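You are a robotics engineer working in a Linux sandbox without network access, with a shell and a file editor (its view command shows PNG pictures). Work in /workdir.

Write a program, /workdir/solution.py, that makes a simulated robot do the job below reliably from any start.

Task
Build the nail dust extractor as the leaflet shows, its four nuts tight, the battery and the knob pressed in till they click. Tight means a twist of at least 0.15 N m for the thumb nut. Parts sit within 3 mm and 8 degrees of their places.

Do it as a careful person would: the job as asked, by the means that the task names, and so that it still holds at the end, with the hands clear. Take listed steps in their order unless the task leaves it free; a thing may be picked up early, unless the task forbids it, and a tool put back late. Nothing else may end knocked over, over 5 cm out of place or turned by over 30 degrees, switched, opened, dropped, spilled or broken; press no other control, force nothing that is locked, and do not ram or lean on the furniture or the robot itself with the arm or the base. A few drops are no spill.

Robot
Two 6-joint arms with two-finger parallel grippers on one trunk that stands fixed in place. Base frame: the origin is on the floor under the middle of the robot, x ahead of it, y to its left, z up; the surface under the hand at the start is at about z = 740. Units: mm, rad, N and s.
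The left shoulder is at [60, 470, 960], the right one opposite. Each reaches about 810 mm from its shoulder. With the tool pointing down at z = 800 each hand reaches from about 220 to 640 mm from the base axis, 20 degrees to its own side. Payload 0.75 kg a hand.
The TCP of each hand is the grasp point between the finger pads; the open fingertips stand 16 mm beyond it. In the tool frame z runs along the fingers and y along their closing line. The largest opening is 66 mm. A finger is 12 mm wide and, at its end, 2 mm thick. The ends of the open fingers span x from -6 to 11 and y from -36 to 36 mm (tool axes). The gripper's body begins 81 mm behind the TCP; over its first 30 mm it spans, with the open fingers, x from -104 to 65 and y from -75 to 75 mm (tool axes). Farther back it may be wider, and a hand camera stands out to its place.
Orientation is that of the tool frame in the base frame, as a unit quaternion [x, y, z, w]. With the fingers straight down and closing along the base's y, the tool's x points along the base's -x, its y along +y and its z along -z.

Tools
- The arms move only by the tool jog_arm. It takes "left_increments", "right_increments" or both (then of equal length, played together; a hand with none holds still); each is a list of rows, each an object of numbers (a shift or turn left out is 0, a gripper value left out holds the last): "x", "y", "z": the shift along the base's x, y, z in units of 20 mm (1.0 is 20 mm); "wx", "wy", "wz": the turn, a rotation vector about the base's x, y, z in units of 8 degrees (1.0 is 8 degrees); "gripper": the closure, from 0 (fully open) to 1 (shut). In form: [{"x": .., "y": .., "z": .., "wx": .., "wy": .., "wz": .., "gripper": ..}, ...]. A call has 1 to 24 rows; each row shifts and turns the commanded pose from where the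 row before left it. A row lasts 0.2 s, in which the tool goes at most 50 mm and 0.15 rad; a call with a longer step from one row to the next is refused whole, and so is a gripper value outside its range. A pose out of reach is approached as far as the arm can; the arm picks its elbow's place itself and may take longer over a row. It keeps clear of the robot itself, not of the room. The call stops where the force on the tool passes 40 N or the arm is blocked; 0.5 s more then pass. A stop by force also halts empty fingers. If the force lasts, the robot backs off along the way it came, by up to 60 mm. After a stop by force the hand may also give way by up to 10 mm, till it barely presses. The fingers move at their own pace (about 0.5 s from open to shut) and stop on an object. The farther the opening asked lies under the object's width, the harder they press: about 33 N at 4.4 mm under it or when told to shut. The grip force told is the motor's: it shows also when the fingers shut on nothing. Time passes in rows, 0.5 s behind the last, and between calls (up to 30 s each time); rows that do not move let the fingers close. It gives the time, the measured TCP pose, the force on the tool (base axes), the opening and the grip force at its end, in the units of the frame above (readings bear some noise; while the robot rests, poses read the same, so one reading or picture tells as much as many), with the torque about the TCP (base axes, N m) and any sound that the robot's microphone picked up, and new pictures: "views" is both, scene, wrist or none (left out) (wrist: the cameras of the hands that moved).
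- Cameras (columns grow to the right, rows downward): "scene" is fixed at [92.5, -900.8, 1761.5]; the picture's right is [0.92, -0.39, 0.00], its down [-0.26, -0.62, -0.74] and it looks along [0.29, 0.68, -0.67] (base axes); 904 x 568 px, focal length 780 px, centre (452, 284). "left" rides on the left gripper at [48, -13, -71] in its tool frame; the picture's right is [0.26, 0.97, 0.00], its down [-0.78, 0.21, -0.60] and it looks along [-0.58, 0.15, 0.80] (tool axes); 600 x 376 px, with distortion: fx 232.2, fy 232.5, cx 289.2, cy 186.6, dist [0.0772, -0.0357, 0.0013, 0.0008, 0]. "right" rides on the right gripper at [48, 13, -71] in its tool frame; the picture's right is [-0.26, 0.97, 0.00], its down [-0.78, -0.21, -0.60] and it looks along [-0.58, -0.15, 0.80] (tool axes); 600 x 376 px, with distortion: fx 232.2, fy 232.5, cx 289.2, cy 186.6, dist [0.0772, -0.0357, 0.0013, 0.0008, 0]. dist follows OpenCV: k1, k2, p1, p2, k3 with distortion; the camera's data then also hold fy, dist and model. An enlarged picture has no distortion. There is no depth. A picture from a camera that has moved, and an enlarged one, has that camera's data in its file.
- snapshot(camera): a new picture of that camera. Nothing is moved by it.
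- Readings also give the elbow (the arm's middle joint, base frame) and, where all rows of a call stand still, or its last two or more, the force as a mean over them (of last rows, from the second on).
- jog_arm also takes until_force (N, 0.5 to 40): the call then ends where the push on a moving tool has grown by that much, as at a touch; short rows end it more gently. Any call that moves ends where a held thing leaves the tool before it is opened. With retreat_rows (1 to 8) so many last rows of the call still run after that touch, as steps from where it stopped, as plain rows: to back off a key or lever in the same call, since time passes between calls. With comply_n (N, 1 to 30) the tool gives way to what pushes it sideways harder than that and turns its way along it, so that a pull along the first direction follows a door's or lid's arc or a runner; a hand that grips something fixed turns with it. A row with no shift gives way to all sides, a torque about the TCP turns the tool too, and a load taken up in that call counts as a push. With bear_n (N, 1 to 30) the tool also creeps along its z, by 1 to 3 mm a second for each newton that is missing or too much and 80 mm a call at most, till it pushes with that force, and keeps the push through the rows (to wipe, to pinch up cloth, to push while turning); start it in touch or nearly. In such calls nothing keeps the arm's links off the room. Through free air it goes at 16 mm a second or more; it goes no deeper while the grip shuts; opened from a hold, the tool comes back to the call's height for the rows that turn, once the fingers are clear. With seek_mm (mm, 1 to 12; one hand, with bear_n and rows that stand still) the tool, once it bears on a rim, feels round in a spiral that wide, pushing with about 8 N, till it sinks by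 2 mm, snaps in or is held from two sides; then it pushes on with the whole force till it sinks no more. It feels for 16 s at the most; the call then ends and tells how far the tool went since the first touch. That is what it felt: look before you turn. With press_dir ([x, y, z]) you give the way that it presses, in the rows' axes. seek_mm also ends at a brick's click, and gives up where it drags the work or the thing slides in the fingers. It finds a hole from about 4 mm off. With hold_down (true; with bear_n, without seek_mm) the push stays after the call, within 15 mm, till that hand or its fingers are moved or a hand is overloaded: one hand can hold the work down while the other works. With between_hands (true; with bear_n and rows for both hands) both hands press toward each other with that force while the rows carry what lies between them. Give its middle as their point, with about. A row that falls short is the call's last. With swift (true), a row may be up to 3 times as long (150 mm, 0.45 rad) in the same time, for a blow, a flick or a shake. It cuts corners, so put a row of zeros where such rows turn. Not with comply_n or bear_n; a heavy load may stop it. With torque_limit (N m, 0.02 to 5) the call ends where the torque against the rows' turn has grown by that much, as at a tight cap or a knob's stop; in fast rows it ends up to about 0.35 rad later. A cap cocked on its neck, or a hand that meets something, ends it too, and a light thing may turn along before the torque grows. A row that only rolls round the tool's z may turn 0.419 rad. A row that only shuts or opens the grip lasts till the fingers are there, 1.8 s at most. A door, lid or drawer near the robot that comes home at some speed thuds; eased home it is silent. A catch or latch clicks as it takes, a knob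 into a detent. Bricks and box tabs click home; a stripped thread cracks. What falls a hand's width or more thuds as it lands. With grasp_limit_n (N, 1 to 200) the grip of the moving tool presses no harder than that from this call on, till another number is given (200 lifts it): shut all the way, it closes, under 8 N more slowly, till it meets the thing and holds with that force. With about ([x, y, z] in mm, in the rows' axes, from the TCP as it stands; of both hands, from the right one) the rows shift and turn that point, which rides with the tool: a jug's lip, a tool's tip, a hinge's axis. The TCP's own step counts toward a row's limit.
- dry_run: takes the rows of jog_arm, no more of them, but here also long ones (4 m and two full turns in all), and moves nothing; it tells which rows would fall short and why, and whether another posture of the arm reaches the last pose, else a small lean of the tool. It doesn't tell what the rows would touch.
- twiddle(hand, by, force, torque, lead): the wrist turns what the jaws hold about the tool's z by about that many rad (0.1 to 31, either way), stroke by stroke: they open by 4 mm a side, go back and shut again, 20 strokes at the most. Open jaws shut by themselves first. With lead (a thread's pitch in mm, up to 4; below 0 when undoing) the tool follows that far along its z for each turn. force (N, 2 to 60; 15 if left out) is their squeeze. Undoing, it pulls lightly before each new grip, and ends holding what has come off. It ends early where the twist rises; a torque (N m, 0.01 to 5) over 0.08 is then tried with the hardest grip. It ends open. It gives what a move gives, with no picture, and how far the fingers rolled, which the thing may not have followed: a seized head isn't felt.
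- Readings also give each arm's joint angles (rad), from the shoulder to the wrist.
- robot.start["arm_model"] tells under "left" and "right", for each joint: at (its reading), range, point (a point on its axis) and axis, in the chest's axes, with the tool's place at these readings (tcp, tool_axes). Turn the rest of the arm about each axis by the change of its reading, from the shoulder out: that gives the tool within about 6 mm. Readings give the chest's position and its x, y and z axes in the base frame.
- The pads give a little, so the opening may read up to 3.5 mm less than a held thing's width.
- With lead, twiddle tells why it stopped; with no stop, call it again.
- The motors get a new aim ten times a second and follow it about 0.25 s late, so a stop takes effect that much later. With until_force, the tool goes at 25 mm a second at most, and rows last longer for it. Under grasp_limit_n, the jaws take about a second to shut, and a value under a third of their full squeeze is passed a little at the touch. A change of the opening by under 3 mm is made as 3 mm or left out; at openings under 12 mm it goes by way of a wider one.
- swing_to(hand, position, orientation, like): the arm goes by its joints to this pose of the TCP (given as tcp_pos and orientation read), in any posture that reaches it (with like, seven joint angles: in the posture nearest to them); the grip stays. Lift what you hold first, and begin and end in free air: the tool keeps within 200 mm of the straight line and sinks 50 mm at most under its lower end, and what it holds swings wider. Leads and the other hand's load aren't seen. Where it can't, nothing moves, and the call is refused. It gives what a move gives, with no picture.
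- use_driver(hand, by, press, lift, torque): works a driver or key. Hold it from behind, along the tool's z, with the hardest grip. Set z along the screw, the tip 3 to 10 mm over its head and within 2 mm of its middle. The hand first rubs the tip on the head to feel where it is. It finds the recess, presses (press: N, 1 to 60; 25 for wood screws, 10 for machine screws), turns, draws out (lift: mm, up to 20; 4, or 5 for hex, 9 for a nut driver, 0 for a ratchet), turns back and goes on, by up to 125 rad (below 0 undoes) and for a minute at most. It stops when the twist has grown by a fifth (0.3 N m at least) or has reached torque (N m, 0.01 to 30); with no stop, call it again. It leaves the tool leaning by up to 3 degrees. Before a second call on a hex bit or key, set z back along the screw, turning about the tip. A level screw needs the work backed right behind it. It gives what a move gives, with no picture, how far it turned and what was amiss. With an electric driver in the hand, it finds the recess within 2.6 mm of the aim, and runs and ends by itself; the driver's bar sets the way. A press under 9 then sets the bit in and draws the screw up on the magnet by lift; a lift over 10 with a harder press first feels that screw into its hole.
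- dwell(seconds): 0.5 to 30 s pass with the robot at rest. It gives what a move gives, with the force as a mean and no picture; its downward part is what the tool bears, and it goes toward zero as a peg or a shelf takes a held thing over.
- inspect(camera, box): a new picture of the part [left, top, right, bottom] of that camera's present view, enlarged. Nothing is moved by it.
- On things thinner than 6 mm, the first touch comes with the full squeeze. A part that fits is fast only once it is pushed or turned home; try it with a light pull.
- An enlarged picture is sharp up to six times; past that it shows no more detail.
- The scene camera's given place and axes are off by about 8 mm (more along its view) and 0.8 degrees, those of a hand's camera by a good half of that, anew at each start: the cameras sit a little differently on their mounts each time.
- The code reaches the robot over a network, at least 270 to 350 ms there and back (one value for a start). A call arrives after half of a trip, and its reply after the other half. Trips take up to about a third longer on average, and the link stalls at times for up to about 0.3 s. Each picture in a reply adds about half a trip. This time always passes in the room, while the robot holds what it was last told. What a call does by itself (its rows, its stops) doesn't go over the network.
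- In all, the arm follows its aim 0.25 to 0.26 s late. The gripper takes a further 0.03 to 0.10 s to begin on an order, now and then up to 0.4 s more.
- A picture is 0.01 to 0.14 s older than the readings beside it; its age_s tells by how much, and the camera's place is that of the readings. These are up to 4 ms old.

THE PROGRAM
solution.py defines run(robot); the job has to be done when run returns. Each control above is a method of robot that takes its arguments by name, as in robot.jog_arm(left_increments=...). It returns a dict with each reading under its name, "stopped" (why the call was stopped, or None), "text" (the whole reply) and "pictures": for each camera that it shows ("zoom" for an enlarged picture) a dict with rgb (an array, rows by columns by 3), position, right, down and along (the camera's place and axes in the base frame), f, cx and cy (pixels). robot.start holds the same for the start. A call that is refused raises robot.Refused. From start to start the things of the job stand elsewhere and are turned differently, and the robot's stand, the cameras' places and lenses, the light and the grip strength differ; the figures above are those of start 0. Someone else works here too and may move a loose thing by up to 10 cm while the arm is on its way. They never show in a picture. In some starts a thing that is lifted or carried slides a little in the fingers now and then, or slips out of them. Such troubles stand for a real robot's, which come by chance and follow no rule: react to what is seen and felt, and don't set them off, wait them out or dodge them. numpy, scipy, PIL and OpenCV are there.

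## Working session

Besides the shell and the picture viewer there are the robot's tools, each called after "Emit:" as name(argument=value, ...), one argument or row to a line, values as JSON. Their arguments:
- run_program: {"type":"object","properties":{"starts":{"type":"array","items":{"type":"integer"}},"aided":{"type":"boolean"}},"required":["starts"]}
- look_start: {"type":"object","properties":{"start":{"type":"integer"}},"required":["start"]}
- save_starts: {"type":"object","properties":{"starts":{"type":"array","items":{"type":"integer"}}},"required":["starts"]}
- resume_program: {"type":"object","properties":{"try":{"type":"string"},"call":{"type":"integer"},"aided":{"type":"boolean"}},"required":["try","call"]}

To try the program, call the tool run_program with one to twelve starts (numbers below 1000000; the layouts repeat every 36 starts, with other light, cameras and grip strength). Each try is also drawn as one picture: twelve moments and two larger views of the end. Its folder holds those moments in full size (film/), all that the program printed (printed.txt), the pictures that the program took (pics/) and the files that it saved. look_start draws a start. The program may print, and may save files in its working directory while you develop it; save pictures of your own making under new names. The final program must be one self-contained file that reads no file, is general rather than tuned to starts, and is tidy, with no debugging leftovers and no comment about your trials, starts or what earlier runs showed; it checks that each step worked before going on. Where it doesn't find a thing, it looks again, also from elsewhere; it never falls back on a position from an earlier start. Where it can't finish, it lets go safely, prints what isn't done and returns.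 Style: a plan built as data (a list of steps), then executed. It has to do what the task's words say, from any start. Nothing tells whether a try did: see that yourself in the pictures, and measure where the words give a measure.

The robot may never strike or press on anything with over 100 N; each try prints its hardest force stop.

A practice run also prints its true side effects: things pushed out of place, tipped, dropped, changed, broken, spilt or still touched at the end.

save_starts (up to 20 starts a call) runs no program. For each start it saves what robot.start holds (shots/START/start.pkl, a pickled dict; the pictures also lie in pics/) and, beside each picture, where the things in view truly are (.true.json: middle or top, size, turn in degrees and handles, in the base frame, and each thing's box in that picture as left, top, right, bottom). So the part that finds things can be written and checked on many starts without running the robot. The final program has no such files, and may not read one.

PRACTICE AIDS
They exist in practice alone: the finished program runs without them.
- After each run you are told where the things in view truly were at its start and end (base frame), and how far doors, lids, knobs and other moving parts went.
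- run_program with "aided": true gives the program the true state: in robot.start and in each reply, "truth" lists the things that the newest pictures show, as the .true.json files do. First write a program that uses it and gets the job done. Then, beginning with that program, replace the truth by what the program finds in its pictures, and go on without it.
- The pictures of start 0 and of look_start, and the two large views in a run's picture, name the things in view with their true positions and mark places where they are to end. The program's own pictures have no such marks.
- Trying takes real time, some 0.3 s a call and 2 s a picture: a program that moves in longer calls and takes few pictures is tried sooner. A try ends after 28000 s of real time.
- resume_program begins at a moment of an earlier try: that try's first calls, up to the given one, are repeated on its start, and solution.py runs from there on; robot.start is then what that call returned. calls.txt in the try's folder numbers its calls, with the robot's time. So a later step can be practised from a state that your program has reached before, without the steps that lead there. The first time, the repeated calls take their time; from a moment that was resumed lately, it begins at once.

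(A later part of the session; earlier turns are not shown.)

```bash
cd /workdir; ls runs | tail -4; grep -v "^   fit" runs/027*/log.txt | cut -c1-170
```

```text
026_start15
027_start1
027_start2
027_start6
runs/027_start1/log.txt:CK 00 call 447 t 1101.9
runs/027_start1/log.txt:housing [443.5  23.8 739.8] -0.20641415097749688 mats 2 things 18
runs/027_start1/log.txt:STEP 0 fit the damper at 52, 52 call 447 real 422
runs/027_start1/log.txt: TAKE damper [293.7  51.3 740. ] tilt 0 left lean 10->10 cost 0.4 True call 447
runs/027_start1/log.txt:   gap 14.3 8.8
runs/027_start1/log.txt:   housing [ 0.3  0.1 -0.2  0.   0.  -0.1]
runs/027_start1/log.txt:   insert True over -2.6 err [-0.1  0.  -0.4 -0.   0.2  0.4] push 0.0 call 475
runs/027_start1/log.txt:CK 01 call 479 t 1149.7
runs/027_start1/log.txt:STEP 1 fit the damper at 52, -52 call 479 real 438
runs/027_start1/log.txt: TAKE damper [354.6 293.2 747.6] tilt 0 left lean 25->25 cost 1.7 True call 479
runs/027_start1/log.txt:   gap 14.4 9.5
runs/027_start1/log.txt:   housing [ 0.3  0.1 -0.2  0.1 -0.   0.1]
runs/027_start1/log.txt:   insert True over -2.6 err [ 0.7 -0.3 -1.3 -0.1  0.6  0.1] push 1.1 call 507
runs/027_start1/log.txt:CK 02 call 511 t 1201.3
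runs/027_start1/log.txt:STEP 2 fit the damper at -52, 52 call 511 real 457
runs/027_start1/log.txt: TAKE damper [451.1 129.  739.9] tilt 0 left lean 5->5 cost 0.4 True call 511
runs/027_start1/log.txt:   gap 13.9 9.5
runs/027_start1/log.txt:   housing [ 0.3  0.2  0.   0.   0.  -0. ]
runs/027_start1/log.txt:   insert True over -2.0 err [ 0.1  0.5  0.3 -0.1  0.5 -0.2] push 0.0 call 540
runs/027_start1/log.txt:CK 03 call 544 t 1258.0
runs/027_start1/log.txt:STEP 3 fit the damper at -52, -52 call 544 real 479
runs/027_start1/log.txt:Traceback (most recent call last):
runs/027_start1/log.txt:  File "solution.py", line 1926, in run
runs/027_start1/log.txt:    try: main(PX)
runs/027_start1/log.txt:         ~~~~^^^^
runs/027_start1/log.txt:  File "solution.py", line 1985, in main
runs/027_start1/log.txt:    do_steps(P,w,range(len(PLAN))); w.finish(); print('DONE')
runs/027_start1/log.txt:    ~~~~~~~~^^^^^^^^^^^^^^^^^^^^^^
runs/027_start1/log.txt:  File "solution.py", line 1974, in do_steps
runs/027_start1/log.txt:    log('STEP',i,PLAN[i],'call',P.n,'real %.0f'%(time.time()-T0)); w.do(PLAN[i]); checkpoint(P,w,'%02d'%(i+1))
runs/027_start1/log.txt:                                                                   ~~~~^^^^^^^^^
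runs/027_start1/log.txt:  File "solution.py", line 1752, in do
runs/027_start1/log.txt:    return getattr(self, step.action)(step)
runs/027_start1/log.txt:           ~~~~~~~~~~~~~~~~~~~~~~~~~~^^^^^^
runs/027_start1/log.txt:  File "solution.py", line 1774, in fit
runs/027_start1/log.txt:    how = self.fetch(step.kind, self.bench.housing @ step.at(step.low), rise, step.play)
runs/027_start1/log.txt:  File "solution.py", line 1681, in fetch
runs/027_start1/log.txt:    raise Trouble("no %s is to be seen" % kind.name)
runs/027_start1/log.txt:<run_path>.Trouble: no damper is to be seen
runs/027_start1/log.txt:
runs/027_start2/log.txt:CK 00 call 407 t 921.5
runs/027_start2/log.txt:housing [486.5  76.7 738.7] 0.15613158463043722 mats 2 things 18
runs/027_start2/log.txt:STEP 0 fit the damper at 52, 52 call 407 real 352
runs/027_start2/log.txt: TAKE damper [341.9 213.3 739.4] tilt 0 left lean 10->10 cost 0.4 True call 407
runs/027_start2/log.txt:   gap 13.9 8.9
runs/027_start2/log.txt:   housing [-0.4  0.  -0.1 -0.   0.  -0.1]
runs/027_start2/log.txt:   insert True over -3.0 err [-0.3 -0.2  0.5  0.4 -0.2  0.2] push 0.8 call 435
runs/027_start2/log.txt:CK 01 call 439 t 970.2
runs/027_start2/log.txt:STEP 1 fit the damper at 52, -52 call 439 real 368
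runs/027_start2/log.txt: TAKE damper [370.7  32.4 740. ] tilt 0 left lean 25->25 cost 1.5 True call 439
runs/027_start2/log.txt:   gap 13.9 9.3
runs/027_start2/log.txt:   housing [-0.  -0.3 -0.3  0.  -0.   0.1]
runs/027_start2/log.txt:   insert True over -3.1 err [ 0.3 -0.1 -1.   0.5 -0.4 -0.2] push 0.5 call 468
runs/027_start2/log.txt:CK 02 call 472 t 1021.8
runs/027_start2/log.txt:STEP 2 fit the damper at -52, 52 call 472 real 387
runs/027_start2/log.txt: TAKE damper [379.6 536.8 739.4] tilt 0 left lean 0->0 cost 0.0 True call 472
runs/027_start2/log.txt:   gap 14.6 5.3
runs/027_start2/log.txt:   housing [-0.1 -0.2 -0.2 -0.  -0.  -0.1]
runs/027_start2/log.txt:   insert True over -2.8 err [ 0.1  0.7 -0.1  0.1 -0.4  0.1] push 1.2 call 502
runs/027_start2/log.txt:CK 03 call 506 t 1075.2
runs/027_start2/log.txt:STEP 3 fit the damper at -52, -52 call 506 real 406
runs/027_start2/log.txt: TAKE damper [378.4  93.4 740.3] tilt 0 left lean 10->10 cost 0.4 True call 506
runs/027_start2/log.txt:   gap 14.3 9.2
runs/027_start2/log.txt:   housing [-0.2 -0.3  0.2 -0.   0.1 -0. ]
runs/027_start2/log.txt:   insert True over -2.6 err [ 0.7 -0.5 -1.3  0.5 -0.4 -0.1] push 0.4 call 532
runs/027_start2/log.txt:CK 04 call 536 t 1121.9
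runs/027_start2/log.txt:STEP 4 fit the fan at 0, 0 call 536 real 424
runs/027_start2/log.txt: TAKE fan [579.6 484.7 745.9] tilt 5 left lean 7->5 cost 0.4 True call 536
runs/027_start2/log.txt:   gap 39.1 33.5
runs/027_start2/log.txt:   STOP 549 jog_arm stopped in row 4 (left hand): the held thing left the tool; the commanded pose is now the measured one
runs/027_start2/log.txt:   TEXT 549 ['stopped in row 4 (left hand): the held thing left the tool; the commanded pose is now the measured one']
runs/027_start2/log.txt: TAKE fan [580.7 484.4 785.5] tilt 6 left lean 7->5 cost 0.4 True call 550
runs/027_start2/log.txt: TAKE fan [580.5 484.4 746.1] tilt 5 left lean 7->5 cost 0.5 True call 790
runs/027_start2/log.txt:   gap 39.1 32.5
runs/027_start2/log.txt:   housing [ 0.  -0.2  0.  -0.   0.   0. ]
runs/027_start2/log.txt:   insert True over -0.1 err [-0.3  0.8 -7.9 -0.1  0.1 -0. ] push 8.6 call 839
runs/027_start2/log.txt:CK 05 call 843 t 1850.5
runs/027_start2/log.txt:STEP 5 fit the spacer at 52, 52 call 843 real 674
runs/027_start2/log.txt: TAKE spacer [434.8 281.5 746.9] tilt 0 left lean 10->10 cost 0.4 True call 843
runs/027_start2/log.txt: TAKE spacer [389.9 256.2 747.3] tilt 0 left lean 10->10 cost 0.5 True call 1045
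runs/027_start2/log.txt:   gap 11.2 14.4
runs/027_start2/log.txt:   housing [-0.5 -0.  -0.3 -0.   0.  -0. ]
runs/027_start2/log.txt:   insert True over -2.8 err [-0.1 -0.1 -0.3 -0.7  0.6  0.2] push 0.8 call 1076
runs/027_start2/log.txt:CK 06 call 1080 t 2369.2
runs/027_start2/log.txt:STEP 6 fit the spacer at 52, -52 call 1080 real 837
runs/027_start2/log.txt: TAKE spacer [348.8  79.1 740.2] tilt 0 left lean 25->25 cost 1.5 True call 1080
runs/027_start2/log.txt:   gap 10.8 15.3
runs/027_start2/log.txt:   housing [-0.3 -0.2 -0.1  0.   0.   0.1]
runs/027_start2/log.txt:   insert True over -3.6 err [ 0.4  0.2 -0.3 -0.4  0.4  0.2] push 0.4 call 1106
runs/027_start2/log.txt:CK 07 call 1110 t 2413.7
runs/027_start2/log.txt:STEP 7 fit the spacer at -52, 52 call 1110 real 854
runs/027_start2/log.txt: TAKE spacer [341.  298.8 739.5] tilt 0 left lean 0->0 cost 0.0 True call 1110
runs/027_start2/log.txt:   gap 10.8 14.3
runs/027_start2/log.txt:   housing [ 0.1  0.1 -0.3 -0.  -0.  -0.2]
runs/027_start2/log.txt:   insert True over -2.9 err [ 0.3  0.1 -0.1 -0.5  0.2  0.2] push -0.1 call 1138
runs/027_start2/log.txt:CK 08 call 1142 t 2460.9
runs/027_start2/log.txt:STEP 8 fit the spacer at -52, -52 call 1142 real 871
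runs/027_start2/log.txt: TAKE spacer [405.6 333.7 748. ] tilt 0 left lean 5->5 cost 0.3 True call 1142
runs/027_start2/log.txt:   gap 11.2 14.3
runs/027_start2/log.txt:   housing [-0.2 -0.3  0.1  0.   0.1  0. ]
runs/027_start2/log.txt:   insert True over -4.1 err [ 0.1  0.5 -0.7 -0.4  0.5  0. ] push 0.3 call 1174
runs/027_start2/log.txt:CK 09 call 1178 t 2510.9
runs/027_start2/log.txt:STEP 9 fit the frame at 0, 0 call 1178 real 893
runs/027_start2/log.txt:Traceback (most recent call last):
runs/027_start2/log.txt:  File "solution.py", line 1926, in run
runs/027_start2/log.txt:    try: main(PX)
runs/027_start2/log.txt:         ~~~~^^^^
runs/027_start2/log.txt:  File "solution.py", line 1985, in main
runs/027_start2/log.txt:    do_steps(P,w,range(len(PLAN))); w.finish(); print('DONE')
runs/027_start2/log.txt:    ~~~~~~~~^^^^^^^^^^^^^^^^^^^^^^
runs/027_start2/log.txt:  File "solution.py", line 1974, in do_steps
runs/027_start2/log.txt:    log('STEP',i,PLAN[i],'call',P.n,'real %.0f'%(time.time()-T0)); w.do(PLAN[i]); checkpoint(P,w,'%02d'%(i+1))
runs/027_start2/log.txt:                                                                   ~~~~^^^^^^^^^
runs/027_start2/log.txt:  File "solution.py", line 1752, in do
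runs/027_start2/log.txt:    return getattr(self, step.action)(step)
runs/027_start2/log.txt:           ~~~~~~~~~~~~~~~~~~~~~~~~~~^^^^^^
runs/027_start2/log.txt:  File "solution.py", line 1774, in fit
runs/027_start2/log.txt:    how = self.fetch(step.kind, self.bench.housing @ step.at(step.low), rise, step.play)
runs/027_start2/log.txt:  File "solution.py", line 1681, in fetch
runs/027_start2/log.txt:    raise Trouble("no %s is to be seen" % kind.name)
runs/027_start2/log.txt:<run_path>.Trouble: no frame is to be seen
runs/027_start2/log.txt:
runs/027_start6/log.txt:CK 00 call 260 t 622.7
runs/027_start6/log.txt:housing [453.6  13.1 739.6] -3.770069455413767 mats 2 things 20
runs/027_start6/log.txt:STEP 0 fit the damper at 52, 52 call 260 real 258
runs/027_start6/log.txt: TAKE damper [296.7  66.8 739.4] tilt 0 left lean 15->15 cost 0.7 True call 260
runs/027_start6/log.txt:   gap 14.3 9.2
runs/027_start6/log.txt:   housing [ 0.3  0.5 -0.1 -0.   0.   0. ]
runs/027_start6/log.txt:   insert True over -3.4 err [-0.2 -0.5  0.2  0.   0.   0.3] push 0.5 call 288
runs/027_start6/log.txt:CK 01 call 292 t 675.3
runs/027_start6/log.txt:STEP 1 fit the damper at 52, -52 call 292 real 277
runs/027_start6/log.txt: TAKE damper [270.7 -11.7 739.2] tilt 0 right lean 15->15 cost 0.8 True call 292
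runs/027_start6/log.txt:   gap 14.7 5.3
runs/027_start6/log.txt:   housing [-0.2 -0.5  0.2  0.   0.  -0. ]
runs/027_start6/log.txt:   insert True over -3.2 err [-0.   0.4 -0.1 -0.5  0.6  0. ] push -0.1 call 325
runs/027_start6/log.txt:CK 02 call 329 t 735.0
runs/027_start6/log.txt:STEP 2 fit the damper at -52, 52 call 329 real 296
runs/027_start6/log.txt: TAKE damper [283.4 259.2 740.7] tilt 0 left lean 0->0 cost 0.1 True call 329
runs/027_start6/log.txt:   gap 14.3 9.4
runs/027_start6/log.txt:   housing [ 0.2  0.1 -0.4 -0.   0.   0. ]
runs/027_start6/log.txt:   insert True over -3.0 err [-0.4 -0.2 -0.2 -0.   0.2 -0.1] push 1.1 call 361
runs/027_start6/log.txt:CK 03 call 365 t 792.5
runs/027_start6/log.txt:STEP 3 fit the damper at -52, -52 call 365 real 317
runs/027_start6/log.txt: TAKE damper [372.3 249.2 748.7] tilt 0 left lean 15->15 cost 0.7 True call 365
runs/027_start6/log.txt:   gap 13.9 9.1
runs/027_start6/log.txt:   housing [ 0.3  0.3 -0.3  0.   0.   0.1]
runs/027_start6/log.txt:   insert True over -2.7 err [-0.2 -0.1 -1.1 -0.3  0.2 -0.4] push 0.3 call 392
runs/027_start6/log.txt:CK 04 call 396 t 840.1
runs/027_start6/log.txt:STEP 4 fit the fan at 0, 0 call 396 real 335
runs/027_start6/log.txt: TAKE fan [578.2 403.5 748.8] tilt 0 left lean 10->10 cost 0.6 True call 396
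runs/027_start6/log.txt:   gap 38.0 33.6
runs/027_start6/log.txt:   housing [-0.1  0.3 -0.1 -0.  -0.   0. ]
runs/027_start6/log.txt:   insert True over -0.4 err [-1.2  0.2 -6.5 -0.5  0.1 -0.5] push 8.2 call 442
runs/027_start6/log.txt:CK 05 call 446 t 914.8
runs/027_start6/log.txt:STEP 5 fit the spacer at 52, 52 call 446 real 371
runs/027_start6/log.txt: TAKE spacer [405.5 140.3 748.4] tilt 0 left lean 15->15 cost 0.6 True call 446
runs/027_start6/log.txt:   gap 11.1 14.1
runs/027_start6/log.txt:   housing [ 0.2  0.3  0.  -0.  -0.   0.1]
runs/027_start6/log.txt:   insert True over -2.7 err [-0.3 -0.   0.2 -0.6 -0.3 -0.1] push 0.5 call 473
runs/027_start6/log.txt:CK 06 call 477 t 961.3
runs/027_start6/log.txt:STEP 6 fit the spacer at 52, -52 call 477 real 392
runs/027_start6/log.txt: TAKE spacer [393.7 515.5 740.9] tilt 0 left lean 30->30 cost 2.1 True call 477
runs/027_start6/log.txt:   gap 10.9 13.0
runs/027_start6/log.txt:   housing [-0.1  0.2 -0.2  0.1 -0.  -0. ]
runs/027_start6/log.txt:   insert False over 7.5 err [-1.6  0.9 -3.  -0.   0.4 -0.2] push 6.2 call 500
runs/027_start6/log.txt:   housing [-0.2  0.3  0.   0.1 -0.1  0. ]
runs/027_start6/log.txt:   insert True over -2.4 err [-1.1  0.2 -2.4 -0.3  0.6  0.2] push 0.8 call 517
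runs/027_start6/log.txt:CK 07 call 521 t 1028.6
runs/027_start6/log.txt:STEP 7 fit the spacer at -52, 52 call 521 real 426
runs/027_start6/log.txt: TAKE spacer [291.9 324.7 740.6] tilt 0 left lean 0->0 cost 0.0 True call 521
runs/027_start6/log.txt:   gap 10.9 15.1
runs/027_start6/log.txt:   housing [ 0.4  0.3 -0.2 -0.   0.  -0.1]
runs/027_start6/log.txt:   insert True over -3.4 err [-0.2 -0.3  0.3 -0.4 -0.4 -0.4] push 0.5 call 549
runs/027_start6/log.txt:CK 08 call 553 t 1079.8
runs/027_start6/log.txt:STEP 8 fit the spacer at -52, -52 call 553 real 450
runs/027_start6/log.txt: TAKE spacer [281.3 393.7 740.8] tilt 0 left lean 15->15 cost 0.7 True call 553
runs/027_start6/log.txt:   gap 10.9 13.4
runs/027_start6/log.txt:   housing [ 0.3  0.  -0.3  0.   0.   0.2]
runs/027_start6/log.txt:   insert True over -2.6 err [-0.7 -0.2 -0.9 -0.5 -0.5 -0.2] push 0.8 call 580
runs/027_start6/log.txt:CK 09 call 584 t 1132.8
runs/027_start6/log.txt:STEP 9 fit the frame at 0, 0 call 584 real 472
runs/027_start6/log.txt: TAKE frame [578.5 196.4 749.1] tilt 0 left lean 15->15 cost 1.2 True call 584
runs/027_start6/log.txt:   gap 16.2 33.2
runs/027_start6/log.txt:   housing [-0.4  0.2  0.1 -0.   0.   0.1]
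runs/027_start6/log.txt:   insert True over -0.7 err [-0.9  0.6 -7.4 -0.5 -0.2 -0.2] push 8.5 call 621
runs/027_start6/log.txt:CK 10 call 625 t 1197.1
runs/027_start6/log.txt:STEP 10 fit the cassette at 0, 27 call 625 real 521
runs/027_start6/log.txt: TAKE cassette [ 381.9 -481.6  740.5] tilt 2 right lean 31->30 cost 2.9 True call 625
runs/027_start6/log.txt:   gap 35.3 12.0
runs/027_start6/log.txt:   housing [ 0.5  0.2  0.2 -0.1  0.   0. ]
runs/027_start6/log.txt:   insert True over 0.2 err [-2.1 -0.5 -9.2 -0.2  1.4  0.3] push 7.2 call 655
runs/027_start6/log.txt:CK 11 call 659 t 1260.5
runs/027_start6/log.txt:STEP 11 fit the cassette at 0, -27 call 659 real 575
runs/027_start6/log.txt: TAKE cassette [ 578.3 -376.6  748.8] tilt 0 right lean 15->15 cost 1.0 True call 659
runs/027_start6/log.txt:   gap 35.3 12.9
runs/027_start6/log.txt:   housing [ 0.  -0.   0.2 -0.   0.  -0. ]
runs/027_start6/log.txt:   insert True over 0.1 err [-1.3 -1.3 -8.1 -0.7  1.1 -0.1] push 7.7 call 690
runs/027_start6/log.txt:CK 12 call 694 t 1319.0
runs/027_start6/log.txt:STEP 12 fit the grille at 0, 0 call 694 real 620
runs/027_start6/log.txt: TAKE grille [ 500.9 -229.   756. ] tilt 0 right lean 15->15 cost 0.9 True call 694
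runs/027_start6/log.txt:   gap 14.7 32.1
runs/027_start6/log.txt:   housing [ 0.4  0.4  0.1 -0.  -0.  -0. ]
runs/027_start6/log.txt:   insert False over 12.4 err [-0.3 -0.5 -7.9 -0.7  0.7 -0.1] push 6.1 call 721
runs/027_start6/log.txt:   housing [ 0.3  0.3  0.  -0.  -0.   0. ]
runs/027_start6/log.txt:   insert True over 0.9 err [-0.9 -0.1 -6.  -0.3  0.5  0.1] push 8.5 call 737
runs/027_start6/log.txt:CK 13 call 741 t 1386.5
runs/027_start6/log.txt:STEP 13 fit the nut at 52, 52 call 741 real 676
runs/027_start6/log.txt: TAKE nut [457.7 136.  748.5] tilt 0 left lean 15->15 cost 0.7 True call 741
runs/027_start6/log.txt:   gap 21.0 12.3
runs/027_start6/log.txt:   housing [-0.1  0.7  0.3 -0.  -0.   0. ]
runs/027_start6/log.txt:   insert True over -1.3 err [-1.2  0.3 -5.3 -0.5 -0.   0.4] push 6.7 call 770
runs/027_start6/log.txt:CK 14 call 774 t 1439.8
runs/027_start6/log.txt:STEP 14 tighten the nut at 52, 52 call 774 real 706
runs/027_start6/log.txt: STROKE left 21 lean 20 D 607
runs/027_start6/log.txt:   turn 782 2.6 False tw [-1] maxerr [0.8 0.3 2.4] end [-0.8 -0.3  2.4]
runs/027_start6/log.txt:   turn 787 2.6 False tw [11] maxerr [0.  1.  1.1] end [-0.   1.   1.1]
runs/027_start6/log.txt:   turn 792 2.6 False tw [2] maxerr [0.8 0.7 2.1] end [-0.8 -0.7  2.1]
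runs/027_start6/log.txt:   turn 798 2.6 False tw [6] maxerr [0.7 0.9 2.8] end [-0.7 -0.9  2.8]
runs/027_start6/log.txt:   turn 803 2.6 False tw [1] maxerr [0.6 0.5 3.6] end [-0.6 -0.5  3.6]
runs/027_start6/log.txt:   turn 808 2.6 False tw [3] maxerr [0.4 1.  3.8] end [-0.4 -1.   3.8]
runs/027_start6/log.txt:   turn 815 2.6 False tw [2] maxerr [0.8 0.6 0.6] end [-0.8 -0.6  0.6]
runs/027_start6/log.txt:   turn 821 2.6 False tw [1] maxerr [1.2 1.1 4.4] end [-1.2 -1.1  4.4]
runs/027_start6/log.txt:   turn 827 2.6 False tw [3] maxerr [1.  0.4 3.5] end [-1.  -0.4  3.5]
runs/027_start6/log.txt:   turn 833 2.6 False tw [5] maxerr [0.5 0.4 2.8] end [-0.5 -0.4  2.8]
runs/027_start6/log.txt:   turn 838 2.6 False tw [1] maxerr [0.8 1.1 3.3] end [-0.8 -1.1  3.3]
runs/027_start6/log.txt:   turn 852 2.6 False tw [-4, -4, -5, -9, -6, -10, -3, -1, -3, 0] maxerr [1.5 2.  1.8] end [-0.9 -1.7  1.2]
runs/027_start6/log.txt:   turn 867 2.6 False tw [-1, -6, 0, -5, -6, 0, -8, -4, 2, -1] maxerr [1.  1.2 0.8] end [ 0.1 -0.7  0.4]
runs/027_start6/log.txt:   turn 881 2.6 False tw [-5, 4, -3, -4, -9, -4, -5, -2, 0, 1] maxerr [1.6 1.7 1.6] end [ 0.2 -1.2  1. ]
runs/027_start6/log.txt:   turn 895 2.6 False tw [-2, -8, -3, -6, -5, -1, -2, 5, 8, 14] maxerr [0.9 1.4 0.5] end [ 0.9 -0.4  0.1]
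runs/027_start6/log.txt:   turn 905 1.3 True tw [3, 13, 14, 24, 29] maxerr [0.7 1.  1.9] end [-0.  -0.4 -1.7]
runs/027_start6/log.txt:   turn 911 0.3 True tw [47] maxerr [0.9 0.6 3.8] end [ 0.9 -0.6  3.8]
runs/027_start6/log.txt:CK 15 call 912 t 1751.8
runs/027_start6/log.txt:STEP 15 fit the nut at 52, -52 call 912 real 1071
runs/027_start6/log.txt: TAKE nut [ 316.3 -108.4  740. ] tilt 0 right lean 15->15 cost 0.8 True call 912
runs/027_start6/log.txt:   gap 20.6 13.1
runs/027_start6/log.txt:   housing [-0.3  1.9  0.2 -0.   0.   0.4]
runs/027_start6/log.txt:   insert True over -0.7 err [-0.7 -0.1 -8.6 -0.5  0.9 -0.1] push 7.1 call 941
runs/027_start6/log.txt:CK 16 call 945 t 1807.6
runs/027_start6/log.txt:STEP 16 tighten the nut at 52, -52 call 945 real 1102
runs/027_start6/log.txt: STROKE right 19 lean 20 D 615
runs/027_start6/log.txt:   turn 954 2.3 False tw [3] maxerr [0.2 0.  4. ] end [0.2 0.  4. ]
runs/027_start6/log.txt:   turn 959 2.3 False tw [6] maxerr [1.3 0.9 1.5] end [-1.3  0.9  1.5]
runs/027_start6/log.txt:   turn 964 2.3 False tw [0] maxerr [1.  0.8 2.3] end [-1.   0.8  2.3]
runs/027_start6/log.txt:   turn 970 2.3 False tw [-3] maxerr [0.6 0.8 2.9] end [-0.6  0.8  2.9]
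runs/027_start6/log.txt:   turn 975 2.3 False tw [0] maxerr [1.1 0.7 2.2] end [-1.1  0.7  2.2]
runs/027_start6/log.txt:   turn 980 2.3 False tw [-2] maxerr [0.7 0.5 3.1] end [-0.7  0.5  3.1]
runs/027_start6/log.txt:   turn 987 2.3 False tw [9] maxerr [0.1 0.4 1.6] end [0.1 0.4 1.6]
runs/027_start6/log.txt:   turn 993 2.3 False tw [7] maxerr [0.5 0.7 1.8] end [-0.5  0.7  1.8]
runs/027_start6/log.txt:   turn 999 2.3 False tw [2] maxerr [0.9 0.6 1.9] end [-0.9  0.6  1.9]
runs/027_start6/log.txt:   turn 1006 2.3 False tw [3] maxerr [0.8 0.8 1.7] end [-0.8  0.8  1.7]
runs/027_start6/log.txt:   turn 1011 2.3 False tw [0] maxerr [0.  0.8 4.3] end [0.  0.8 4.3]
runs/027_start6/log.txt:   turn 1017 2.3 False tw [5] maxerr [2.1 1.3 2.1] end [-2.1  1.3  2.1]
runs/027_start6/log.txt:   turn 1032 2.3 False tw [-2, -5, -1, -4, 0, -4, -1, 3, 4] maxerr [0.7 1.7 5.5] end [0.4 0.8 4.9]
runs/027_start6/log.txt:   turn 1046 2.3 False tw [2, -3, -6, 6, -5, 4, -1, 0, 0] maxerr [1.2 1.5 0.5] end [-1.2  1.5 -0.5]
runs/027_start6/log.txt:   turn 1060 2.3 False tw [-2, 1, -3, -7, -1, -2, -7, 0, -2] maxerr [0.8 1.3 0.9] end [-0.8  1.1  0.5]
runs/027_start6/log.txt:   turn 1075 2.3 False tw [0, -4, -4, -2, -3, 2, 0, 8, 10] maxerr [2.4 1.1 6.7] end [-2.1  1.1 -6.1]
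runs/027_start6/log.txt:   turn 1087 1.8 True tw [6, 14, 22, 15, 21, 25, 24] maxerr [0.4 1.5 4.8] end [-0.2  0.9  3.9]
runs/027_start6/log.txt:   turn 1094 0.5 True tw [11, 37] maxerr [0.1 2.1 4. ] end [0.1 2.1 3.5]
runs/027_start6/log.txt:CK 17 call 1095 t 2132.0
runs/027_start6/log.txt:STEP 17 fit the nut at -52, 52 call 1095 real 1482
runs/027_start6/log.txt: TAKE nut [ 471.7 -534.8  739.5] tilt 0 right lean 20->20 cost 1.2 True call 1095
runs/027_start6/log.txt:   gap 21.2 13.0
runs/027_start6/log.txt:   housing [-1.   1.   0.2 -0.  -0.   0.1]
runs/027_start6/log.txt:   insert True over -1.2 err [-0.7 -0.4 -9.1 -0.5 -0.2 -0.2] push 6.3 call 1124
runs/027_start6/log.txt:CK 18 call 1128 t 2188.6
runs/027_start6/log.txt:STEP 18 tighten the nut at -52, 52 call 1128 real 1516
runs/027_start6/log.txt: STROKE left 23 lean 0 D 529
runs/027_start6/log.txt:   turn 1138 2.9 False tw [0] maxerr [1.1 0.7 1.6] end [-1.1 -0.7  1.6]
runs/027_start6/log.txt:   turn 1143 2.9 False tw [6] maxerr [1.6 1.4 2.7] end [-1.6 -1.4  2.7]
runs/027_start6/log.txt:   turn 1149 2.9 False tw [-2] maxerr [0.9 0.9 4. ] end [-0.9 -0.9  4. ]
runs/027_start6/log.txt:   turn 1155 2.9 False tw [4] maxerr [1.8 1.1 1.9] end [-1.8 -1.1  1.9]
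runs/027_start6/log.txt:   turn 1160 2.9 False tw [1] maxerr [1.8 1.1 2. ] end [-1.8 -1.1  2. ]
runs/027_start6/log.txt:   turn 1165 2.9 False tw [0] maxerr [1.6 1.2 0.6] end [-1.6 -1.2  0.6]
runs/027_start6/log.txt:   turn 1171 2.9 False tw [7] maxerr [0.8 0.2 0.4] end [-0.8  0.2  0.4]
runs/027_start6/log.txt:   turn 1176 2.9 False tw [1] maxerr [1.1 0.4 1.6] end [-1.1 -0.4  1.6]
runs/027_start6/log.txt:   turn 1181 2.9 False tw [2] maxerr [1.  0.5 2.3] end [-1.  -0.5  2.3]
runs/027_start6/log.txt:   turn 1187 2.9 False tw [5] maxerr [1.4 0.8 0.2] end [-1.4 -0.8 -0.2]
runs/027_start6/log.txt:   turn 1202 2.9 False tw [3, 4, 4, 0, 1, 4, 3, 1, 3, 4, 4] maxerr [1.1 1.7 0.8] end [-1.1 -1.4  0.7]
runs/027_start6/log.txt:   turn 1217 2.9 False tw [0, 5, 2, 7, 4, 9, 8, 5, 1, 8, 4] maxerr [1.3 1.4 1. ] end [-1.3 -1.1  0.8]
runs/027_start6/log.txt:   turn 1233 2.9 False tw [0, 0, 3, 4, 7, 1, 9, 7, 2, 5, 8] maxerr [1.3 0.8 0.4] end [-1.3 -0.4  0.1]
runs/027_start6/log.txt:   turn 1246 2.1 True tw [4, 11, 11, 14, 17, 10, 19, 34] maxerr [0.9 1.1 3.6] end [-0.9 -0.7  3.6]
runs/027_start6/log.txt:   turn 1251 0.3 True tw [39] maxerr [0.7 0.1 0.7] end [-0.7 -0.1 -0.7]
runs/027_start6/log.txt:CK 19 call 1252 t 2481.8
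runs/027_start6/log.txt:STEP 19 fit the nut at -52, -52 call 1252 real 1882
runs/027_start6/log.txt: TAKE nut [ 282.1 -344.   739.6] tilt 0 right lean 0->0 cost 0.1 True call 1252
runs/027_start6/log.txt: TAKE nut [ 274.1 -398.8  739.5] tilt 0 right lean 0->0 cost 0.0 True call 1296
runs/027_start6/log.txt:   gap 21.0 12.8
runs/027_start6/log.txt:   housing [ 0.5  2.4 -0.3  0.1  0.1 -0.3]
runs/027_start6/log.txt:   insert False over 3.9 err [-1.8 -1.9 -3.8 -0.9  0.   0.1] push 7.7 call 1319
runs/027_start6/log.txt:   housing [-3.   2.3  0.   0.1 -0.1 -0.1]
runs/027_start6/log.txt:   insert True over -1.3 err [-1.1 -0.6 -6.1 -0.4 -0.1 -0.2] push 8.8 call 1336
runs/027_start6/log.txt:CK 20 call 1340 t 2665.1
runs/027_start6/log.txt:STEP 20 tighten the nut at -52, -52 call 1340 real 1988
runs/027_start6/log.txt: STROKE right 23 lean 0 D 550
runs/027_start6/log.txt:   turn 1349 2.9 False tw [2] maxerr [0.8 0.8 1.4] end [-0.8  0.8  1.4]
runs/027_start6/log.txt:   turn 1356 2.9 False tw [8] maxerr [1.8 1.8 2.1] end [-1.8  1.8  2.1]
runs/027_start6/log.txt:   turn 1362 2.9 False tw [5] maxerr [2.3 2.  0.6] end [-2.3  2.   0.6]
runs/027_start6/log.txt:   turn 1368 2.9 False tw [6] maxerr [1.8 1.4 0.7] end [-1.8  1.4  0.7]
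runs/027_start6/log.txt:   turn 1374 2.9 False tw [5] maxerr [1.8 1.5 2.9] end [-1.8  1.5  2.9]
runs/027_start6/log.txt:   turn 1379 2.9 False tw [6] maxerr [1.6 1.5 2.7] end [-1.6  1.5  2.7]
runs/027_start6/log.txt:   turn 1385 2.9 False tw [1] maxerr [1.7 1.8 0.4] end [-1.7  1.8  0.4]
runs/027_start6/log.txt:   turn 1390 2.9 False tw [6] maxerr [1.8 2.  1.6] end [-1.8  2.   1.6]
runs/027_start6/log.txt:   turn 1395 2.9 False tw [9] maxerr [2.1 1.9 2.9] end [-2.1  1.9  2.9]
runs/027_start6/log.txt:   turn 1401 2.9 False tw [6] maxerr [2.4 2.  1.4] end [-2.4  2.   1.4]
runs/027_start6/log.txt:   turn 1416 2.9 False tw [2, 6, 2, 4, 4, 8, 7, 3, 2, 1, 6] maxerr [1.5 1.2 2.4] end [-0.9  1.   2. ]
runs/027_start6/log.txt:   turn 1431 2.9 False tw [2, 5, 5, 8, 7, 9, 9, 8, 5, 3, 7] maxerr [1.8 1.9 2.1] end [-1.6  1.9  1.8]
runs/027_start6/log.txt:   turn 1448 2.9 False tw [4, 10, 0, 8, 3, 8, 4, 3, 5, 6, 6] maxerr [2.7 3.1 2.3] end [-2.6  3.1  1.8]
runs/027_start6/log.txt:   turn 1461 2.3 True tw [3, 5, 3, 4, 16, 13, 18, 24, 42] maxerr [3.3 1.6 1.7] end [-3.3  1.6 -1.1]
runs/027_start6/log.txt:   turn 1467 0.5 True tw [7, 37] maxerr [0.5 1.9 0.6] end [ 0.5 -1.9  0.2]
runs/027_start6/log.txt:CK 21 call 1468 t 2956.9
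runs/027_start6/log.txt:STEP 21 fit the knob at -42, -108 call 1468 real 2398
runs/027_start6/log.txt: TAKE knob [ 583.  -425.8  747.4] tilt 0 right lean 0->0 cost 0.0 True call 1468
runs/027_start6/log.txt:   gap 20.8 18.8
runs/027_start6/log.txt:   housing [0.5 0.1 0.3 0.  0.  0.4]
runs/027_start6/log.txt:   insert False over 7.4 err [-0.9 -2.1 -6.4 -0.7 -0.2  0.2] push 6.8 call 1492
runs/027_start6/log.txt:   housing [0.7 0.2 0.2 0.  0.  0.4]
runs/027_start6/log.txt:   insert False over 7.4 err [-0.2  0.5 -1.4  0.1 -0.4  0.1] push 7.8 call 1502
runs/027_start6/log.txt:   housing [ 0.5 -0.   0.2  0.1  0.   0.3]
runs/027_start6/log.txt:   insert False over 7.5 err [-1.2 -0.  -4.  -0.  -0.3  0.1] push 8.8 call 1513
runs/027_start6/log.txt:   housing [-1.   0.   0.1  0.   0.   0.4]
runs/027_start6/log.txt:   insert False over 7.3 err [-0.4 -1.  -3.8 -0.3 -0.3 -0.1] push 8.4 call 1524
runs/027_start6/log.txt:   housing [-1.2  0.8 -0.3  0.   0.   0.2]
runs/027_start6/log.txt:   insert False over 5.9 err [-0.4 -0.7 -4.9 -0.3 -0.1  0.2] push 8.3 call 1539
runs/027_start6/log.txt:   housing [-1.1  0.5 -0.5  0.   0.   0.3]
runs/027_start6/log.txt:   insert False over 8.0 err [-0.  -0.8 -4.5 -0.4 -0.4  0.2] push 8.3 call 1550
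runs/027_start6/log.txt: TAKE knob [405.  -90.6 843.5] tilt 0 right lean 0->0 cost 0.0 True call 1552
runs/027_start6/log.txt:   TEXT 1553 ['heard: thud']
runs/027_start6/log.txt:Traceback (most recent call last):
runs/027_start6/log.txt:  File "solution.py", line 1926, in run
runs/027_start6/log.txt:    try: main(PX)
runs/027_start6/log.txt:         ~~~~^^^^
runs/027_start6/log.txt:  File "solution.py", line 1985, in main
runs/027_start6/log.txt:    do_steps(P,w,range(len(PLAN))); w.finish(); print('DONE')
runs/027_start6/log.txt:    ~~~~~~~~^^^^^^^^^^^^^^^^^^^^^^
runs/027_start6/log.txt:  File "solution.py", line 1974, in do_steps
runs/027_start6/log.txt:    log('STEP',i,PLAN[i],'call',P.n,'real %.0f'%(time.time()-T0)); w.do(PLAN[i]); checkpoint(P,w,'%02d'%(i+1))
runs/027_start6/log.txt:                                                                   ~~~~^^^^^^^^^
runs/027_start6/log.txt:  File "solution.py", line 1752, in do
runs/027_start6/log.txt:    return getattr(self, step.action)(step)
runs/027_start6/log.txt:           ~~~~~~~~~~~~~~~~~~~~~~~~~~^^^^^^
runs/027_start6/log.txt:  File "solution.py", line 1774, in fit
runs/027_start6/log.txt:    how = self.fetch(step.kind, self.bench.housing @ step.at(step.low), rise, step.play)
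runs/027_start6/log.txt:  File "solution.py", line 1681, in fetch
runs/027_start6/log.txt:    raise Trouble("no %s is to be seen" % kind.name)
runs/027_start6/log.txt:<run_path>.Trouble: no knob is to be seen
runs/027_start6/log.txt:
```

```bash
cd /workdir && wc -l src/*.py dev/*.py && ls runs
```

```text
   165 src/a_geometry.py
   275 src/b_arm.py
   298 src/c_vision.py
   193 src/d_parts.py
    70 src/e_calibration.py
   124 src/f_bench.py
   130 src/g_survey.py
   146 src/h_finder.py
   192 src/i_planner.py
   105 src/j_worker.py
   176 src/k_builder.py
    26 dev/b1.py
    49 dev/base0.py
     4 dev/build.py
    20 dev/c1.py
    26 dev/c2.py
    38 dev/c3.py
    15 dev/c4.py
     6 dev/cl.py
    12 dev/col.py
    11 dev/f3.py
    15 dev/fr.py
     9 dev/fr2.py
    13 dev/g1.py
    10 dev/g2.py
    69 dev/harness.py
    12 dev/i1.py
    20 dev/i2.py
    13 dev/k1.py
    10 dev/k2.py
    20 dev/k3.py
    10 dev/l2.py
    25 dev/lay.py
    31 dev/ld.py
     9 dev/m1.py
    38 dev/m2.py
    20 dev/m3.py
    42 dev/m4.py
    17 dev/m5.py
    57 dev/m6.py
    59 dev/m7.py
    12 dev/mont.py
    11 dev/n1.py
    12 dev/n2.py
     9 dev/off.py
    36 dev/p1.py
    36 dev/pf.py
    22 dev/plot.py
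    18 dev/rect.py
    10 dev/s1.py
    23 dev/s2.py
    10 dev/s3.py
    15 dev/s4.py
    13 dev/s5.py
    26 dev/tri.py
     8 dev/v1.py
   105 dev/vis0.py
    15 dev/w1.py
     9 dev/w2.py
     6 dev/w3.py
    94 dev/x_close.py
     4 dev/x_full.py
    46 dev/x_id.py
    32 dev/x_log.py
    18 dev/x_put.py
    25 dev/x_survey.py
    26 dev/x_t1.py
    26 dev/x_t2.py
    18 dev/x_t3.py
    24 dev/x_t4.py
    36 dev/x_t5.py
    26 dev/x_t6.py
    26 dev/x_t7.py
    18 dev/x_t8.py
    11 dev/x_t9.py
  3406 total
003_start0
004_start0
005_start0
005_start1
006_start0
007_start14
007_start2
007_start4
008_start13
008_start4
008_start9
009_start13
009_start9
010_start0
010_start10
010_start13
011_start13
011_start32
012_start15
013_start15
014_start15
015_start15
016_start15
017_start15
018_start15
019_start15
020_start15
021_start15
022_start15
023_start15
024_start15
025_start15
026_start15
027_start1
027_start2
027_start6
```

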